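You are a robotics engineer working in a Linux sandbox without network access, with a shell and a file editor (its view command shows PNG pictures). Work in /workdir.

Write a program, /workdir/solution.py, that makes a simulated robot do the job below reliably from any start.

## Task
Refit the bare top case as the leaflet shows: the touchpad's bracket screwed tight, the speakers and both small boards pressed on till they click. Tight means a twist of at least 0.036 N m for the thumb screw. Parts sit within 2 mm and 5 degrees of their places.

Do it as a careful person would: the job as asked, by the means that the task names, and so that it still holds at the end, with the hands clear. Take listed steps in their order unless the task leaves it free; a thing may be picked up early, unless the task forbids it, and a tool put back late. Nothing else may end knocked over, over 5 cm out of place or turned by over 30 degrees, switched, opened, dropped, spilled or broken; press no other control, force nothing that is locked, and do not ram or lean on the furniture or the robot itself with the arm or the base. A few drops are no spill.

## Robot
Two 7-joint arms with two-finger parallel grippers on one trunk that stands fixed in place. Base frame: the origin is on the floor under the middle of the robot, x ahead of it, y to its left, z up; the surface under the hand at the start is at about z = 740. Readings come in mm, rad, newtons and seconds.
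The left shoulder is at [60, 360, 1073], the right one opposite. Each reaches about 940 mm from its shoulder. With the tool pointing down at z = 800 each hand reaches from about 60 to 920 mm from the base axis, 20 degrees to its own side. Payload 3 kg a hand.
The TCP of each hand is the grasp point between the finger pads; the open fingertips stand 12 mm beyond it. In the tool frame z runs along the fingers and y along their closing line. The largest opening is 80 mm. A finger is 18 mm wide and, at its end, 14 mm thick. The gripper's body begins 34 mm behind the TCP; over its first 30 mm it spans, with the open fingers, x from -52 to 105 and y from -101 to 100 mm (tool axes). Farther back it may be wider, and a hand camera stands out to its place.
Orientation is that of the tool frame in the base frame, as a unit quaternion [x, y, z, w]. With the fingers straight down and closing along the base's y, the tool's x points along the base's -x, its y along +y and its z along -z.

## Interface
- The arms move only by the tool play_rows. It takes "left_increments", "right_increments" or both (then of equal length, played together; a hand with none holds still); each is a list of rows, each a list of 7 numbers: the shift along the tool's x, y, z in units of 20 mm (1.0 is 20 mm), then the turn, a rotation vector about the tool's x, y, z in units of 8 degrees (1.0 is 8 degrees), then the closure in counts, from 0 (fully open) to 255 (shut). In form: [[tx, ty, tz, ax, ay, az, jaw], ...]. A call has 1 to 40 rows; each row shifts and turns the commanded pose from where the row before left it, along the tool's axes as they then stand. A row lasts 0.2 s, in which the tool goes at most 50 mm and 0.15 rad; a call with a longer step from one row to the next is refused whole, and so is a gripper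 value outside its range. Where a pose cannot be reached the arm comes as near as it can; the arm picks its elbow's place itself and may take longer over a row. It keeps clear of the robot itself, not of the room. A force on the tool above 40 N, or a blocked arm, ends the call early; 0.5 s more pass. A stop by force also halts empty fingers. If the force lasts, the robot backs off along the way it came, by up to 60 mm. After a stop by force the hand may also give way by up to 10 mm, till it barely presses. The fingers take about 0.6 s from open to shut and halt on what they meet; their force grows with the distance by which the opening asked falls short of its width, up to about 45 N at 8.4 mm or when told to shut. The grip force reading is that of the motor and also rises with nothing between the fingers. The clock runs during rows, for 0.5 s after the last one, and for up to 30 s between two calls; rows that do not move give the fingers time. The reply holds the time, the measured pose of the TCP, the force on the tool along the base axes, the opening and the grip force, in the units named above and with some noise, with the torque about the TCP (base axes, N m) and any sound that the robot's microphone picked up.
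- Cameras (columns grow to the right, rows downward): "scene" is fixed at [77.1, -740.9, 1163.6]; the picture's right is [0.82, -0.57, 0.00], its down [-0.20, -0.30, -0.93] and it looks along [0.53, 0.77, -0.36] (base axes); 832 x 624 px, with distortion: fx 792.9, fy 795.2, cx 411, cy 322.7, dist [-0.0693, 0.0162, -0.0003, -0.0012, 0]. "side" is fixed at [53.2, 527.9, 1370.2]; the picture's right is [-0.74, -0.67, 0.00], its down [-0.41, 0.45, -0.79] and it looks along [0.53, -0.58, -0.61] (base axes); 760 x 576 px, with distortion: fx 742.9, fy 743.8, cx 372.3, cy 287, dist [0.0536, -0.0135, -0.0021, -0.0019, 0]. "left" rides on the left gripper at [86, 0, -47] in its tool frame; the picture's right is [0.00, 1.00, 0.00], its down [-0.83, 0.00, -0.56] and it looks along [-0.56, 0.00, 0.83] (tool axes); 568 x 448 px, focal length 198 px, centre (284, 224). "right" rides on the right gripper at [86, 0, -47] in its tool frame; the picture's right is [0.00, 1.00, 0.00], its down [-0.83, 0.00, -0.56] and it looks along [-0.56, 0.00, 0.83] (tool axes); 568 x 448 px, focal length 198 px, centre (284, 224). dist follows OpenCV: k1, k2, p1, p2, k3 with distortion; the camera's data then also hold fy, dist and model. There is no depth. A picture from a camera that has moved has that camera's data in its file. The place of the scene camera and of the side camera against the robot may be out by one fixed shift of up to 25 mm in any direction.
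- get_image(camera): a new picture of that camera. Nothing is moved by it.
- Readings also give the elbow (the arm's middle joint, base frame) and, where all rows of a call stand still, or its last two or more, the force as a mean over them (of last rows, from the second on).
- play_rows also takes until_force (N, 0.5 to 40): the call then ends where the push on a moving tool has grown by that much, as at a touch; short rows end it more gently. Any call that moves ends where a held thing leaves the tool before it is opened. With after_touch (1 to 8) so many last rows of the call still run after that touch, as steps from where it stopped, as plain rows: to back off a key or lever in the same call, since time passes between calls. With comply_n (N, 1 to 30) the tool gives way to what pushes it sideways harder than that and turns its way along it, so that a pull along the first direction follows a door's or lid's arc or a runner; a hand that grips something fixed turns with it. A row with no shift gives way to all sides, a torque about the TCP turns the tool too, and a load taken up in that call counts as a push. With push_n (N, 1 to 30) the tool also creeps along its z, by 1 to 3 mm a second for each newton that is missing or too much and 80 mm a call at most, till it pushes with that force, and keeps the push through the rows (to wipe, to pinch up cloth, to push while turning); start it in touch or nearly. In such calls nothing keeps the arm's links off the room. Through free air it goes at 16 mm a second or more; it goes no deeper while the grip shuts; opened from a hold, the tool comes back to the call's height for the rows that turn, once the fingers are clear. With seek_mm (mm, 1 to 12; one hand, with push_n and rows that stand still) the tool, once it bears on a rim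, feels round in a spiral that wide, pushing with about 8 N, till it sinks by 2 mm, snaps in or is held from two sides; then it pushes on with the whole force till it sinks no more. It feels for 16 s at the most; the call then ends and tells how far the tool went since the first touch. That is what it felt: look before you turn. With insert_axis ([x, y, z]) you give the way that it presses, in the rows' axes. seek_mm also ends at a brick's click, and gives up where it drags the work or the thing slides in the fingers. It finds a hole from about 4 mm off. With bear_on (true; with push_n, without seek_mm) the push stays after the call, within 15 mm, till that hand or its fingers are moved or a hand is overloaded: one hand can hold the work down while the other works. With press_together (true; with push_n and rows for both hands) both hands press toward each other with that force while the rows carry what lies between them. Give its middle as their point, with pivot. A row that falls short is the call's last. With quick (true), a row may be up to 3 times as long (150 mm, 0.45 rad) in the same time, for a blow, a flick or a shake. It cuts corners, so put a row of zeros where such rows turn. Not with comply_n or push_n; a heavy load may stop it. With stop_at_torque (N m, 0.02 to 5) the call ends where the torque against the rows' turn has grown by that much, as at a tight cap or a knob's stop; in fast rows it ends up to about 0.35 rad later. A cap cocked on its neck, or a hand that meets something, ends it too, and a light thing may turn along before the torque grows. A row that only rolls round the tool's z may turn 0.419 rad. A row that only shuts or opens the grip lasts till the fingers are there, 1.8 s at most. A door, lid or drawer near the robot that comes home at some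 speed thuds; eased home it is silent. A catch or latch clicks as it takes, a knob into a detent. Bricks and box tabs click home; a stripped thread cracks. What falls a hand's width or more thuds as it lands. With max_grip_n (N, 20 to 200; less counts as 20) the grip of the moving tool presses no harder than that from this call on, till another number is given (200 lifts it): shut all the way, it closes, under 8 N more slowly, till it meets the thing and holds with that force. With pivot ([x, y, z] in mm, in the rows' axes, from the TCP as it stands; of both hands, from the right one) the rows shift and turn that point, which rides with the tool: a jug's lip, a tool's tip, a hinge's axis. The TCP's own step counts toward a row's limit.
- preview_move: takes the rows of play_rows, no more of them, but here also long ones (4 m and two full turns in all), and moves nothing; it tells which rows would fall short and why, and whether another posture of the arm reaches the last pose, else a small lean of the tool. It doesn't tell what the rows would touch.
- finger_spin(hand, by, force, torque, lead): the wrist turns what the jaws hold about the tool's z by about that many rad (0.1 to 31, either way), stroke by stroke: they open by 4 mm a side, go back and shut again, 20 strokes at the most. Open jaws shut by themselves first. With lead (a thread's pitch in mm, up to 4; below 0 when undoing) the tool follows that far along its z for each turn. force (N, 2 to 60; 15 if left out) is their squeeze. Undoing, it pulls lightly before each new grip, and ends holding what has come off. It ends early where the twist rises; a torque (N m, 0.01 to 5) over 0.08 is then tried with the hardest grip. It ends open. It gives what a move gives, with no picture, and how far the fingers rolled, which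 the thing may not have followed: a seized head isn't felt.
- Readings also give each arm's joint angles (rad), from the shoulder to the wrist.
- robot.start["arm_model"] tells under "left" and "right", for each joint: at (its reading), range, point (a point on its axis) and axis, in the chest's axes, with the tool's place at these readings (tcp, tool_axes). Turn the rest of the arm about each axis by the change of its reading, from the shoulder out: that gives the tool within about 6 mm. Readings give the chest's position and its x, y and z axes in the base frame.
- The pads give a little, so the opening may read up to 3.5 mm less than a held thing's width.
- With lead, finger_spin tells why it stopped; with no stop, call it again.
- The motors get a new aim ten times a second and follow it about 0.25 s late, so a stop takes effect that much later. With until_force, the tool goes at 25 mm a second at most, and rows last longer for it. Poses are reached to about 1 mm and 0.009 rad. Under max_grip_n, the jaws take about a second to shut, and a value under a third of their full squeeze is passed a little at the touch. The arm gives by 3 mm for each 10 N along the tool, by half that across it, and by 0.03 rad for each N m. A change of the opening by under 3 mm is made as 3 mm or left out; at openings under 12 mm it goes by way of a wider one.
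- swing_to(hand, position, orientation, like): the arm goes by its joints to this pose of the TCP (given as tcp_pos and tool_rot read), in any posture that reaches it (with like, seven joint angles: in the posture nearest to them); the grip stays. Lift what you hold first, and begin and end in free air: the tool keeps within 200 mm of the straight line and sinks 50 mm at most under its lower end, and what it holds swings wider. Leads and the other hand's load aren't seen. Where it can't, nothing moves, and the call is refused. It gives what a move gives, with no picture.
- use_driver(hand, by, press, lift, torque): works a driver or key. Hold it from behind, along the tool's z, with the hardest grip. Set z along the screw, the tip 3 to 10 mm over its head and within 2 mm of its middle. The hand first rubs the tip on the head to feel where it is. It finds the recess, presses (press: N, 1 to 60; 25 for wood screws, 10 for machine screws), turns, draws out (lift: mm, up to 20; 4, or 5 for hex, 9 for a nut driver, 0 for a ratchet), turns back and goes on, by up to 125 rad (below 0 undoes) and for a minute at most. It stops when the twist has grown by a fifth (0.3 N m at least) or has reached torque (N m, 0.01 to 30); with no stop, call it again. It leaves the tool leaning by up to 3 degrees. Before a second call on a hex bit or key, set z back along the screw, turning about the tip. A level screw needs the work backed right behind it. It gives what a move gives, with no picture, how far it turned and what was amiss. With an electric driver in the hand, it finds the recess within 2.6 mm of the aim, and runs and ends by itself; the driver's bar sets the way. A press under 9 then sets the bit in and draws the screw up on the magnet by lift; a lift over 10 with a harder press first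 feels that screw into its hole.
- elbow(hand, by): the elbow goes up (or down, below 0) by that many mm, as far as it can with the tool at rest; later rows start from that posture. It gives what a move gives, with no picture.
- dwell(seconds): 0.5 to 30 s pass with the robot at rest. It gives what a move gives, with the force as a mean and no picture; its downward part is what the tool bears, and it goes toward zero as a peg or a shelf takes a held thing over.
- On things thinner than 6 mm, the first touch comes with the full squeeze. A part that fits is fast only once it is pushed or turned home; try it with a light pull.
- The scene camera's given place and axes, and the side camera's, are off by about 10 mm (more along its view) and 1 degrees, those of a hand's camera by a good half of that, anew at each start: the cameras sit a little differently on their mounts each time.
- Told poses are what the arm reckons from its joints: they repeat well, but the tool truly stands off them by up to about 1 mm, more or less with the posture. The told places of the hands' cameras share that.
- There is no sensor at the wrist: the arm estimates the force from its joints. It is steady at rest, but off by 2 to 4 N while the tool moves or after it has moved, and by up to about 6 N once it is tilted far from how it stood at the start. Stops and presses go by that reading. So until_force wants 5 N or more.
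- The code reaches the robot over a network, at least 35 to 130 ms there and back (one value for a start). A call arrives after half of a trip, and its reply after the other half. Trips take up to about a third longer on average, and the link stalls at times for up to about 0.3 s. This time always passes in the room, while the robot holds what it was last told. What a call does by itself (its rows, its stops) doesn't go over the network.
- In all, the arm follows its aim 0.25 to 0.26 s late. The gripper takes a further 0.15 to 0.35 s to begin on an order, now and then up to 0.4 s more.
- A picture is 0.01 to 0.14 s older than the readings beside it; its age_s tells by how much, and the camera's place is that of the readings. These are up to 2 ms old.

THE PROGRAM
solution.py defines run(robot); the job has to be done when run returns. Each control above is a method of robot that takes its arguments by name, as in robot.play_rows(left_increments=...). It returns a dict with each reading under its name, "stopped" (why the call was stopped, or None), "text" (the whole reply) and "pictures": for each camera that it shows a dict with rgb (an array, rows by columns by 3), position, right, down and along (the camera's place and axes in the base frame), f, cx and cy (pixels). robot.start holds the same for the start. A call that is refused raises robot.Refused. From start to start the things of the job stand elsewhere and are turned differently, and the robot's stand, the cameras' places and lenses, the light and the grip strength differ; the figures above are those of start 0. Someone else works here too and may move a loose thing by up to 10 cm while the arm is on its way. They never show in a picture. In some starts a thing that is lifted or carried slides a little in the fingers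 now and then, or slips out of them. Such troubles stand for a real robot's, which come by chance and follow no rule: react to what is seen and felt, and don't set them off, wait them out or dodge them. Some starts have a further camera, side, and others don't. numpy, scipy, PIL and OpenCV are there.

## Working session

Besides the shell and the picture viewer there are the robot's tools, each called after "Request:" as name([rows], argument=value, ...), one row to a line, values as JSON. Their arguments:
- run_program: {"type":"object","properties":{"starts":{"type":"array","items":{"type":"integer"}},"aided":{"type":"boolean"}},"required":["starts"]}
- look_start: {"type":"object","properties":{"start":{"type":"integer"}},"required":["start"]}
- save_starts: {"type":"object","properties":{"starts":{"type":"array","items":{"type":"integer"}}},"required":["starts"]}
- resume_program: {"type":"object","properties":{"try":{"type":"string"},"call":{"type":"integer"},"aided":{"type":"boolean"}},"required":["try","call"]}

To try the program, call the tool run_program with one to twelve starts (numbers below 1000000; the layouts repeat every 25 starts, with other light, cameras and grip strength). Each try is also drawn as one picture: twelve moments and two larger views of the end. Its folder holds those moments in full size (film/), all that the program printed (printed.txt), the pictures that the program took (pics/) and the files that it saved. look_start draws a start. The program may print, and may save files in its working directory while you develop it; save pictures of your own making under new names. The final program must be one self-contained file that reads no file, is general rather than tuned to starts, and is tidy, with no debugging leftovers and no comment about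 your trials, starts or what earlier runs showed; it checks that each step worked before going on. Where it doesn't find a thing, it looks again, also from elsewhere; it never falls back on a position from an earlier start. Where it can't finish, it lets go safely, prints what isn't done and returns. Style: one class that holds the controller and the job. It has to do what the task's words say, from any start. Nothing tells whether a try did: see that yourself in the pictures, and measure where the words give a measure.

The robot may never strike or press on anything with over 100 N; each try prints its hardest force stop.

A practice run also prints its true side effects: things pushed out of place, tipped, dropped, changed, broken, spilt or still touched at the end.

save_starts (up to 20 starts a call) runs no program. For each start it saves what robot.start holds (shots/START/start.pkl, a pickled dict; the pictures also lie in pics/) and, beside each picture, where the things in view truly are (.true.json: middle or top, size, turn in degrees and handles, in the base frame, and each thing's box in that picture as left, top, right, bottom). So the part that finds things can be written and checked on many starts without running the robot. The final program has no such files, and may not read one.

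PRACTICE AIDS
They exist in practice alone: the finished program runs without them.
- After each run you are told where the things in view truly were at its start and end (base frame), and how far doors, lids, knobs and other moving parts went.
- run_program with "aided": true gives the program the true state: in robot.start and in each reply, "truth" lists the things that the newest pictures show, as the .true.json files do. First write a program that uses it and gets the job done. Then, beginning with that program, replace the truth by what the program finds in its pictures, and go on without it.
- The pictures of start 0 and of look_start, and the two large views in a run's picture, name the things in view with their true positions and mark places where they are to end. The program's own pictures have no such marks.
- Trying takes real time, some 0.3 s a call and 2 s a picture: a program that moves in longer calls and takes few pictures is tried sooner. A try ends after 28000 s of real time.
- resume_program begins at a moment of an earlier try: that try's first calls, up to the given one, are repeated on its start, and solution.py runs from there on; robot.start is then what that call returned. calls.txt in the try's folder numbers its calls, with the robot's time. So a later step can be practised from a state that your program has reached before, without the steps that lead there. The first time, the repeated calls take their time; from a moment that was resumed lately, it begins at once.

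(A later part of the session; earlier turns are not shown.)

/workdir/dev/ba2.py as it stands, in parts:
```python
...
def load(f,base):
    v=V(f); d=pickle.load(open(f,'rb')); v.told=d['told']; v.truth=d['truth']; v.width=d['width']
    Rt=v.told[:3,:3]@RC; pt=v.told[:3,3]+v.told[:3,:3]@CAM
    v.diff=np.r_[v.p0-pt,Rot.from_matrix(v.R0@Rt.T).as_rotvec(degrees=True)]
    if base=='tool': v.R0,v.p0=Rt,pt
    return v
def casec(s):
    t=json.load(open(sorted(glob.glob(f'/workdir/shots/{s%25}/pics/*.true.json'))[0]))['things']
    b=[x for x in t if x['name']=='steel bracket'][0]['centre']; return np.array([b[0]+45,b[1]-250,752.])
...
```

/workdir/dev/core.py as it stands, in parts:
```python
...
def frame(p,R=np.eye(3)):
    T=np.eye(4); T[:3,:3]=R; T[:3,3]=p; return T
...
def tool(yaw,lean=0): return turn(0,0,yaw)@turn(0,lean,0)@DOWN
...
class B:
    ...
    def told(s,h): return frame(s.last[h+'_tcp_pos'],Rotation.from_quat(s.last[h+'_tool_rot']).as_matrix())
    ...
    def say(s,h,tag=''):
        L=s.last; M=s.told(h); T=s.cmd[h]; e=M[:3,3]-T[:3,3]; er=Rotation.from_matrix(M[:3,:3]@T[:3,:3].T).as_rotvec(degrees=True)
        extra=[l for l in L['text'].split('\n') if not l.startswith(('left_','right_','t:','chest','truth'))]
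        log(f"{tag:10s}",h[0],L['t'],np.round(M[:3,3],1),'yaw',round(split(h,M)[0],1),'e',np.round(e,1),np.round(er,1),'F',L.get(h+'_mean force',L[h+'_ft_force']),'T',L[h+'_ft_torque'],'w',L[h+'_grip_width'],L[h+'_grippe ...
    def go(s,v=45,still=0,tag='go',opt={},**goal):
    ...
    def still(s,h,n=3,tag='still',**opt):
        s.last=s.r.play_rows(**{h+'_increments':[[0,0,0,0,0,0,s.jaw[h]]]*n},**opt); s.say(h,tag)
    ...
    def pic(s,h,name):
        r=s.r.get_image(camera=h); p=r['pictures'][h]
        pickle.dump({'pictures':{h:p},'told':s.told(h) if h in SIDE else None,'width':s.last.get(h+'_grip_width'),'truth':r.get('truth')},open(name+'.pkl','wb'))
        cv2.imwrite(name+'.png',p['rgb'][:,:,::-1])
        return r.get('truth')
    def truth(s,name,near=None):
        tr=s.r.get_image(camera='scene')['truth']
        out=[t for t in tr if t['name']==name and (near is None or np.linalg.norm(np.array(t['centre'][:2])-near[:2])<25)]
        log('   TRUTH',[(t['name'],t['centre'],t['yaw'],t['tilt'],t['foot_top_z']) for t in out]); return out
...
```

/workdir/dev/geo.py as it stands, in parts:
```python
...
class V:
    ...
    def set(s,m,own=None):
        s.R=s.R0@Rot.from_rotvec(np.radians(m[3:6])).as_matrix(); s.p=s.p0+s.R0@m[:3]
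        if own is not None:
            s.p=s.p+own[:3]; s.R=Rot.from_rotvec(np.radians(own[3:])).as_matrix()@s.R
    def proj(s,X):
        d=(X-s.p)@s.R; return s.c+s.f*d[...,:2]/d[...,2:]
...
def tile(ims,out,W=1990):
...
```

```bash
cd /workdir/runs/010_start13; sed 's/[a-z]* joints allow a turn about the tool.s z of: \[[^]]*\]//' log.txt | grep -v "^still\|^go" | cut -c1-400
```

```text
start      r 65.2 [556.5 -84.8 775.8] yaw -0.5 e [0. 0. 0.] [0. 0. 0.] F [2.0, -2.7, 0.5] T [0.41, 0.2, -0.02] w 8.4 30.3  | stopped in row 4 (right hand): the force on the tool changed by as much as was asked; the commanded pose now lies on the row's line, as far along as the tool got
turn       r 66.8 [557.2 -84.6 776. ] yaw -100.2 e [0.7 0.2 0.2] [  0.1  -0.1 -99.8] F [0.6, -1.6, 0.4] T [0.24, 0.17, 0.0] w 8.4 29.7 
stroke     r 74.4 [557.  -85.1 777.5] yaw -100.9 e [ 0.5 -0.3  1.7] [ 3.000e-01 -1.000e-01 -1.004e+02] F [-0.1, -4.3, 5.1] T [0.07, 0.27, -0.03] w 0.0 23.8 
stroke     r 82.3 [557.1 -84.1 775.6] yaw -100.4 e [ 0.6  0.7 -0.2] [  0.3  -0.1 -99.9] F [-1.2, -0.6, -0.1] T [0.24, -0.02, -0.03] w 8.4 30.0 
stroke     r 88.0 [556.  -83.5 776.3] yaw 155.5 e [-0.5  1.3  0.5] [  0.4   0.  156. ] F [2.3, 0.7, 0.4] T [0.02, 0.2, 0.03] w 0.0 23.4  | stopped in row 20 (right hand): the held thing left the tool; the commanded pose is now the measured one
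   TRUTH [('thumb screw', [557.0, -84.0, 759.0], 145.0, 0, [754.0, 765.0])]
back       r 89.9 [557.5 -85.3 775.7] yaw 212.4 e [ 1.  -0.5 -0.1] [ 1.000e-01  4.000e-01 -1.471e+02] F [0.4, -0.2, -0.9] T [0.04, 0.02, -0.04] w 15.9 0.0 
stroke     r 92.4 [557.3 -85.6 775.4] yaw -77.9 e [ 0.8 -0.8 -0.4] [  0.3   0.2 -77.5] F [1.3, -1.5, -0.1] T [0.24, 0.14, -0.01] w 15.9 0.1 right hand out of reach, approached as far as the arm can: row 5 (row 5: joint 7 at its end (1 is at the shoulder); short by 0.0 mm and 0.349 rad) | 
stroke     r 93.5 [557.1 -85.5 775.3] yaw -77.4 e [ 0.6 -0.7 -0.5] [  0.3   0.2 -77. ] F [-0.1, -1.6, -0.1] T [0.25, -0.01, -0.05] w 15.9 0.1 right hand out of reach, approached as far as the arm can: row 2 (row 2: joint 7 at its end (1 is at the shoulder); short by 0.0 mm and 0.384 rad) | 
stroke     r 94.5 [557.1 -85.4 775.3] yaw -77.4 e [ 0.6 -0.6 -0.5] [  0.3   0.2 -77. ] F [0.0, -1.9, 0.0] T [0.29, -0.02, -0.07] w 15.9 0.1 right hand out of reach, approached as far as the arm can: row 2 (row 2: joint 7 at its end (1 is at the shoulder); short by 0.0 mm and 0.401 rad) | 
stroke     r 95.5 [557.1 -85.4 775.3] yaw -77.4 e [ 0.6 -0.6 -0.5] [  0.3   0.2 -77. ] F [0.0, -1.8, -0.1] T [0.27, -0.01, -0.06] w 15.9 0.1 right hand out of reach, approached as far as the arm can: row 2 (row 2: joint 7 at its end (1 is at the shoulder); short by 0.0 mm and 0.401 rad) | 
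stroke     r 96.5 [557.1 -85.4 775.3] yaw -77.4 e [ 0.6 -0.6 -0.5] [  0.3   0.2 -77. ] F [-0.1, -1.9, -0.1] T [0.29, -0.03, -0.07] w 15.9 0.0 right hand out of reach, approached as far as the arm can: row 2 (row 2: joint 7 at its end (1 is at the shoulder); short by 0.0 mm and 0.401 rad) | 
stroke     r 97.5 [557.1 -85.4 775.3] yaw -77.4 e [ 0.6 -0.6 -0.5] [  0.3   0.2 -77. ] F [-0.2, -1.8, -0.2] T [0.27, -0.02, -0.07] w 15.9 0.0 right hand out of reach, approached as far as the arm can: row 2 (row 2: joint 7 at its end (1 is at the shoulder); short by 0.0 mm and 0.401 rad) | 
stroke     r 98.4 [557.1 -85.4 775.3] yaw -77.4 e [ 0.6 -0.6 -0.5] [  0.3   0.2 -77. ] F [-0.1, -1.7, 0.0] T [0.26, -0.02, -0.07] w 15.9 0.1 right hand out of reach, approached as far as the arm can: row 2 (row 2: joint 7 at its end (1 is at the shoulder); short by 0.0 mm and 0.401 rad) | 
stroke     r 99.4 [557.1 -85.4 775.3] yaw -77.4 e [ 0.6 -0.6 -0.5] [  0.3   0.2 -77. ] F [-0.2, -1.6, -0.1] T [0.25, -0.03, -0.07] w 15.9 0.0 right hand out of reach, approached as far as the arm can: row 2 (row 2: joint 7 at its end (1 is at the shoulder); short by 0.0 mm and 0.401 rad) | 
   TRUTH [('thumb screw', [557.0, -84.0, 759.0], 145.0, 0, [754.0, 765.0])]
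spin0.05   r 103.5 [557.1 -85.4 775.3] yaw -77.4 e [0. 0. 0.] [0. 0. 0.] F [-0.07, -1.83, -0.13] T [0.27, 0.0, -0.07] w 0.0 17.9 fingers rolled: 0.0 | strokes: 0 | stopped: the jaws are shut, and hold nothing
   TRUTH [('thumb screw', [557.0, -84.0, 759.0], 145.0, 0, [754.0, 765.0])]
spin0.05   r 108.5 [557.1 -85.4 775.3] yaw -77.4 e [0. 0. 0.] [0. 0. 0.] F [-0.08, -1.85, -0.21] T [0.29, 0.01, -0.07] w 0.0 8.5 fingers rolled: 0.0 | strokes: 0 | stopped: the jaws are shut, and hold nothing
   TRUTH [('thumb screw', [557.0, -84.0, 759.0], 145.0, 0, [754.0, 765.0])]
spin0.07   r 112.8 [557.1 -85.4 775.3] yaw -77.4 e [0. 0. 0.] [0. 0. 0.] F [-0.03, -1.83, -0.2] T [0.26, 0.0, -0.07] w 0.0 19.8 fingers rolled: 0.0 | strokes: 0 | stopped: the jaws are shut, and hold nothing
   TRUTH [('thumb screw', [557.0, -84.0, 759.0], 145.0, 0, [754.0, 765.0])]
spin0.1    r 117.6 [557.1 -85.4 775.3] yaw -77.4 e [0. 0. 0.] [0. 0. 0.] F [-0.09, -1.8, -0.23] T [0.26, 0.01, -0.08] w 0.0 8.8 fingers rolled: 0.0 | strokes: 0 | stopped: the jaws are shut, and hold nothing
   TRUTH [('thumb screw', [557.0, -84.0, 759.0], 145.0, 0, [754.0, 765.0])]
spin0.15   r 122.4 [557.1 -85.4 775.3] yaw -77.4 e [0. 0. 0.] [0. 0. 0.] F [-0.06, -1.78, -0.24] T [0.29, -0.02, -0.07] w 0.0 17.5 fingers rolled: 0.0 | strokes: 0 | stopped: the jaws are shut, and hold nothing
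   TRUTH [('thumb screw', [557.0, -84.0, 759.0], 145.0, 0, [754.0, 765.0])]
spin0.25   r 126.7 [557.1 -85.4 775.3] yaw -77.4 e [0. 0. 0.] [0. 0. 0.] F [-0.08, -1.8, -0.23] T [0.3, -0.02, -0.07] w 0.0 19.0 fingers rolled: 0.0 | strokes: 0 | stopped: the jaws are shut, and hold nothing
   TRUTH [('thumb screw', [557.0, -84.0, 759.0], 145.0, 0, [754.0, 765.0])]
stroke     r 129.8 [556.6 -85.1 775.8] yaw -77.4 e [-0.4  0.7  0.1] [-0.1 -0.1  0. ] F [1.8, -1.6, -1.6] T [0.23, 0.25, -0.08] w 15.9 0.0 right hand out of reach, approached as far as the arm can: row 2 (row 2: joint 7 at its end (1 is at the shoulder); short by 0.0 mm and 0.401 rad) | 
   TRUTH [('thumb screw', [557.0, -84.0, 759.0], 145.0, 0, [754.0, 765.0])]
stroke     r 131.0 [556.6 -85.1 775.7] yaw -77.4 e [-0.4  0.7  0. ] [-0.1 -0.1  0. ] F [2.1, -1.7, -1.5] T [0.25, 0.27, -0.09] w 15.9 0.0 right hand out of reach, approached as far as the arm can: row 2 (row 2: joint 7 at its end (1 is at the shoulder); short by 0.0 mm and 0.401 rad) | 
   TRUTH [('thumb screw', [557.0, -84.0, 759.0], 145.0, 0, [754.0, 765.0])]
```

```bash
cd /workdir/dev; cat > e6.py <<'EOF'
def run(robot):
    b=B(robot); h='right'; D=b.told(h); xy=[556.9,-84.5]
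    b.say(h,'start')
    shut,wide=255,int(255*(1-14.5/80))
    def stroke(a,dz):
        n=math.ceil(a/23)
        r=[[0,0,0,0,0,0,wide]]+[[0,0,dz/n/20,0,0,-a/8/n,wide]]*n+[[0,0,0,0,0,0,shut]]+[[0,0,0.5*a/360/n/20,0,0,a/8/n,shut]]*n
        b.last=robot.play_rows(right_increments=r); b.say(h,'stroke')
    b.jaw[h]=255
    b.last=robot.play_rows(right_increments=[[0,0,0,0,0,45/8/3,255]]*3); b.say(h,'turn')
    b.jaw[h]=wide; b.still(h,1); b.cmd[h]=b.told(h); b.go(right=frame([*xy,752+9.2+TIP],tool(-45)))
    for k in range(19):
        stroke(90,0)
        if k%6==0: b.truth('thumb screw',D[:3,3])
    def spin(tq,by=1.5):
        b.jaw[h]=wide; b.still(h,1); b.cmd[h]=b.told(h); b.go(right=frame([*xy,752+6.5+TIP],tool(43)))
        b.last=robot.finger_spin(hand=h,by=by,force=15,torque=tq,lead=0.5); b.say(h,f'spin{tq}'); txt=b.last['text']; st=b.last['stopped']; b.truth('thumb screw',D[:3,3])
        return st or 'twist' in txt or 'tight' in txt or 'torque' in txt.replace('ft_torque','')
    for k in range(10):
        if spin(0.05): break
    b.pic(h,'t0')
    for tq in (0.05,0.07,0.1,0.15,0.25): spin(tq)
    b.jaw[h]=wide; b.still(h,1); b.cmd[h]=b.told(h); b.go(right=frame([*xy,752+6.5+TIP],tool(-43)))
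    for k in range(2): stroke(90,0); b.truth('thumb screw',D[:3,3])
EOF
cat core.py e6.py > ../solution.py
```

```text
(no output)
```

Request:
resume_program(try="008_start13", call=53, aided=true)

```text
start 13: the program ran to its end; ended at 232 s after 57 calls; force stops 0; side effects: case thumb1 is still touched; picture: runs/011_start13/film.png
truly, at the start (base frame, mm): touchpad middle [740.0, 189.0, 755.0], turned -64.0 degrees; steel bracket middle [580.0, 220.0, 760.0], turned -93.0 degrees; keyboard support bar middle [520.0, -305.0, 760.0], turned -88.0 degrees; thumb screw middle [473.0, -127.0, 754.0], turned 141.0 degrees; thumb screw middle [651.0, -416.0, 754.0], turned -167.0 degrees; thumb screw middle [480.0, -95.0, 754.0], turned -169.0 degrees; thumb screw middle [460.0, -344.0, 754.0], turned -25.0 degrees; speaker middle [490.0, 170.0, 761.0], turned -82.0 degrees; speaker middle [490.0, 270.0, 761.0], turned -96.0 degrees; power button board middle [615.0, -245.0, 760.0], turned -90.0 degrees; port board middle [615.0, -335.0, 760.0], turned -90.0 degrees; bare top case middle [625.0, -30.0, 754.0], turned -90.0 degrees; blue job board middle [590.0, -30.0, 766.0], turned -90.0 degrees; top case leaflet middle [914.0, -47.0, 873.0], turned -94.0 degrees; data lead middle [627.0, -600.0, 743.0]; test drive middle [715.0, 460.0, 794.0], turned -90.0 degrees
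truly, at the end (base frame, mm): touchpad middle [575.0, -30.0, 756.0], turned -90.0 degrees; steel bracket middle [575.0, -30.0, 759.0], turned -90.0 degrees; keyboard support bar middle [520.0, -305.0, 760.0], turned -88.0 degrees; thumb screw middle [557.0, -84.0, 758.0], turned 84.0 degrees; thumb screw middle [651.0, -416.0, 754.0], turned -167.0 degrees; thumb screw middle [483.0, -102.0, 753.0], turned -167.0 degrees; thumb screw middle [460.0, -344.0, 754.0], turned -25.0 degrees; speaker middle [490.0, 170.0, 761.0], turned -82.0 degrees; speaker middle [490.0, 270.0, 761.0], turned -96.0 degrees; power button board middle [615.0, -245.0, 761.0], turned -90.0 degrees; port board middle [615.0, -335.0, 760.0], turned -90.0 degrees; blue job board middle [590.0, -30.0, 766.0], turned -90.0 degrees; bare top case middle [625.0, -30.0, 754.0], turned -90.0 degrees; top case leaflet middle [914.0, -47.0, 873.0], turned -94.0 degrees; test drive middle [715.0, 460.0, 794.0], turned -90.0 degrees; graphics card middle [733.0, 515.0, 775.0], turned 0.0 degrees
```

```bash
cd /workdir/runs/011_start13; sed 's/[a-z]* joints allow a turn about the tool.s z of: \[[^]]*\]//; s/ e \[[^]]*\] \[[^]]*\]//' log.txt | grep -v "^still\|^go" | cut -c1-400
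```

```text
start      r 65.2 [556.5 -84.8 775.8] yaw -0.5 F [2.0, -2.7, 0.5] T [0.41, 0.2, -0.02] w 8.4 30.3  | stopped in row 4 (right hand): the force on the tool changed by as much as was asked; the commanded pose now lies on the row's line, as far along as the tool got
turn       r 66.4 [556.7 -84.7 775.9] yaw -45.2 F [-0.4, -0.2, -0.3] T [0.23, 0.06, 0.03] w 8.4 29.9 
stroke     r 72.1 [557.1 -84.8 773.8] yaw -45.5 F [1.4, -2.1, 1.4] T [0.05, 0.26, -0.09] w 8.4 30.5 
   TRUTH [('thumb screw', [557.0, -84.0, 760.0], 1.0, 0, [754.0, 766.0])]
stroke     r 75.8 [557.3 -84.7 773.8] yaw -45.1 F [0.2, -1.9, 2.2] T [0.12, 0.2, -0.05] w 8.4 30.2 
stroke     r 79.7 [557.2 -84.5 773.4] yaw -45.5 F [1.4, -2.4, -0.2] T [0.24, 0.12, 0.0] w 8.4 30.2 
stroke     r 83.3 [557.4 -84.9 774. ] yaw -45.5 F [1.6, -2.4, 0.8] T [0.1, 0.26, -0.03] w 8.4 29.9 
stroke     r 87.1 [557.2 -84.5 773.4] yaw -45.4 F [1.9, -0.9, -0.6] T [0.3, 0.3, -0.02] w 8.4 30.5 
stroke     r 90.9 [557.2 -84.5 773.7] yaw -45.5 F [0.8, -2.8, -0.1] T [0.31, 0.0, -0.04] w 8.4 29.7 
stroke     r 94.7 [557.  -84.2 773.3] yaw -45.5 F [0.0, 1.0, -0.3] T [0.03, 0.05, -0.08] w 8.4 29.6 
   TRUTH [('thumb screw', [557.0, -84.0, 759.0], 178.0, 0, [754.0, 765.0])]
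stroke     r 98.4 [557.2 -84.6 773.7] yaw -45.5 F [1.2, -0.9, 0.1] T [0.21, 0.04, 0.0] w 8.4 29.7 
stroke     r 102.0 [557.4 -84.6 773.1] yaw -45.6 F [0.3, -3.6, -0.6] T [0.21, 0.08, -0.04] w 8.4 29.7 
stroke     r 105.6 [557.2 -84.4 773.6] yaw -45.3 F [-0.2, -4.5, -0.5] T [0.23, 0.09, -0.07] w 8.4 30.5 
stroke     r 109.2 [557.2 -84.3 773.9] yaw -45.6 F [0.6, -0.6, 2.9] T [0.11, 0.21, -0.08] w 8.4 30.1 
stroke     r 112.7 [557.4 -84.5 773.6] yaw -45.5 F [2.2, -2.5, -1.2] T [0.2, 0.35, -0.02] w 8.4 29.8 
stroke     r 116.3 [557.6 -84.8 773.7] yaw -45.4 F [-0.5, -3.6, 1.3] T [0.23, 0.02, -0.02] w 8.4 30.1 
   TRUTH [('thumb screw', [558.0, -84.0, 759.0], -2.0, 0, [753.0, 764.0])]
stroke     r 119.8 [557.3 -84.6 773.5] yaw -45.4 F [0.5, -1.0, -2.7] T [-0.01, 0.2, 0.04] w 8.4 30.4 
stroke     r 123.4 [557.2 -84.6 773.5] yaw -45.4 F [0.7, -0.8, -1.2] T [0.24, 0.12, -0.1] w 8.4 30.1 
stroke     r 127.0 [556.9 -84.1 773.4] yaw -45.5 F [-0.6, -0.9, 0.3] T [0.11, 0.2, -0.05] w 8.4 30.2 
stroke     r 130.8 [557.2 -84.4 773.6] yaw -45.4 F [0.9, 0.1, -1.2] T [0.21, 0.21, -0.1] w 8.4 29.6 
stroke     r 134.4 [557.4 -84.6 773.7] yaw -45.4 F [3.1, -2.3, -0.8] T [0.02, 0.32, -0.05] w 8.4 29.6 
stroke     r 137.9 [557.2 -84.5 773.5] yaw -45.5 F [-0.2, -0.9, -0.1] T [0.18, 0.18, -0.07] w 8.4 29.7 
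   TRUTH [('thumb screw', [558.0, -84.0, 758.0], 178.0, 0, [752.0, 763.0])]
spin0.05   r 157.3 [556.9 -85.  771. ] yaw -28.5 F [1.51, -1.36, -2.14] T [0.22, 0.28, -0.06] w 15.7 0.0 fingers rolled: 1.065 | strokes: 3 | stopped: the twist at the wrist rose to the torque asked for
   TRUTH [('thumb screw', [557.0, -85.0, 758.0], 106.0, 0, [752.0, 763.0])]
spin0.05   r 173.2 [557.3 -84.8 771. ] yaw 32.5 F [0.78, -1.3, -2.14] T [0.25, 0.18, -0.03] w 15.7 0.0 fingers rolled: 0.035 | strokes: 2 | stopped: the twist at the wrist rose to the torque asked for
   TRUTH [('thumb screw', [557.0, -85.0, 758.0], 107.0, 0, [752.0, 763.0])]
spin0.07   r 187.4 [556.6 -85.  771.5] yaw 26.7 F [0.25, 0.02, -1.68] T [0.13, 0.12, 0.03] w 15.7 0.0 fingers rolled: 0.035 | strokes: 2 | stopped: the twist at the wrist rose to the torque asked for
   TRUTH [('thumb screw', [557.0, -85.0, 758.0], 103.0, 0, [752.0, 763.0])]
spin0.1    r 198.7 [556.8 -85.4 771.7] yaw -42.7 F [0.14, -0.89, -1.3] T [0.25, 0.05, 0.04] w 15.4 0.0 fingers rolled: 1.501 | strokes: 2
   TRUTH [('thumb screw', [557.0, -85.0, 758.0], 98.0, 0, [752.0, 763.0])]
spin0.15   r 211.2 [557.  -85.9 770.5] yaw -42.6 F [2.55, 0.97, -0.61] T [-0.02, 0.31, 0.02] w 15.7 0.2 fingers rolled: 1.501 | strokes: 2
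   TRUTH [('thumb screw', [557.0, -85.0, 758.0], 97.0, 0, [752.0, 763.0])]
spin0.25   r 223.2 [557.2 -84.3 770.1] yaw -43.1 F [0.37, 0.11, 0.23] T [0.15, 0.16, -0.03] w 15.7 0.2 fingers rolled: 1.501 | strokes: 2
   TRUTH [('thumb screw', [557.0, -84.0, 758.0], 96.0, 0, [752.0, 763.0])]
stroke     r 228.1 [557.1 -84.9 770.6] yaw -43.3 F [1.2, -4.3, 0.6] T [0.22, 0.12, -0.15] w 8.1 30.1 
   TRUTH [('thumb screw', [557.0, -84.0, 758.0], 86.0, 0, [752.0, 763.0])]
stroke     r 231.8 [556.8 -84.9 771.1] yaw -43.3 F [0.1, -1.8, 0.4] T [0.21, 0.14, -0.07] w 8.4 29.8 
   TRUTH [('thumb screw', [557.0, -84.0, 758.0], 84.0, 0, [752.0, 763.0])]
```

```bash
cd /workdir/dev; cat > v1.py <<'EOF'
from ba2 import *
cal=pickle.load(open('ba2.pkl','rb'))
ims=[]
for s in (1,4,8,10,11,15,18,21):
    t=json.load(open(sorted(glob.glob(f'/workdir/shots/{s%25}/pics/*.true.json'))[0]))['things']
    sc=[x for x in t if x['name']=='thumb screw']
    for k in range(2,6):
      for j in (0,1):
        v=load(f'/workdir/runs/007_start{s}/O{k}_{j}.pkl','tool'); v.set(cal[s,v.h,'tool'][:6])
        x=sc[k-2]; c=np.array(x['centre'],float); u=v.proj(c)
        im=cv2.getRectSubPix(v.rgb[:,:,::-1].copy(),(61,61),tuple(map(float,u)))[::-1,::-1]
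        im=cv2.resize(im,None,fx=4,fy=4,interpolation=cv2.INTER_CUBIC)
        cv2.putText(im,f"{s} t{x['tilt']} y{x['yaw']:.0f}",(5,18),0,0.6,(0,255,255),1); ims.append(im)
tile(ims,'/workdir/pics/a.png')
EOF
python3 v1.py; python3 - <<'EOF'
import json,glob
for s in range(27):
    L=[x for f in glob.glob(f'/workdir/shots/{s}/pics/*.true.json') for x in json.load(open(f))['things']]
    b=[x for x in L if x['name']=='steel bracket'][0]['centre']; C=(b[0]+45,b[1]-250)
    l=[x for x in L if x['name']=='top case leaflet']
    print(s,C,[(x['centre'][0]-C[0],x['centre'][1]-C[1],x['yaw'],x['size']) for x in l[:1]],{x['name'] for x in L}-{'touchpad','steel bracket','keyboard support bar','thumb screw','speaker','power button board','port board','bare top case','blue job board','top case leaflet','data lead'} if s<2 else '')
EOF
```

```text
0 (575.0, -30.0) [] {'data plug'}
1 (675.0, -30.0) [] set()
2 (725.0, 20.0) [] 
3 (625.0, 20.0) [] 
4 (775.0, -30.0) [] 
5 (675.0, -30.0) [] 
6 (675.0, 70.0) [] 
7 (625.0, 120.0) [] 
8 (625.0, 20.0) [(276.0, -79.0, -92.0, [420.0, 193.0, 265.0])] 
9 (675.0, 70.0) [] 
10 (675.0, 70.0) [(295.0, 108.0, -82.0, [420.0, 193.0, 265.0])] 
11 (675.0, -80.0) [] 
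12 (675.0, -30.0) [(290.0, -108.0, -82.0, [420.0, 193.0, 265.0])] 
13 (625.0, -30.0) [(289.0, -17.0, -94.0, [420.0, 193.0, 265.0])] 
14 (675.0, 120.0) [] 
15 (725.0, 120.0) [] 
16 (775.0, 70.0) [] 
17 (625.0, 120.0) [(313.0, 21.0, -82.0, [420.0, 193.0, 265.0])] 
18 (625.0, 20.0) [(305.0, 85.0, -100.0, [420.0, 193.0, 265.0])] 
19 (775.0, 120.0) [] 
20 (725.0, 70.0) [] 
21 (625.0, -30.0) [(274.0, 126.0, -93.0, [420.0, 193.0, 265.0])] 
22 (725.0, 20.0) [] 
23 (625.0, -30.0) [] 
24 (575.0, -80.0) [] 
25 (575.0, -30.0) [(307.0, 2.0, -89.0, [420.0, 193.0, 265.0])] 
26 (675.0, -30.0) [] 
```

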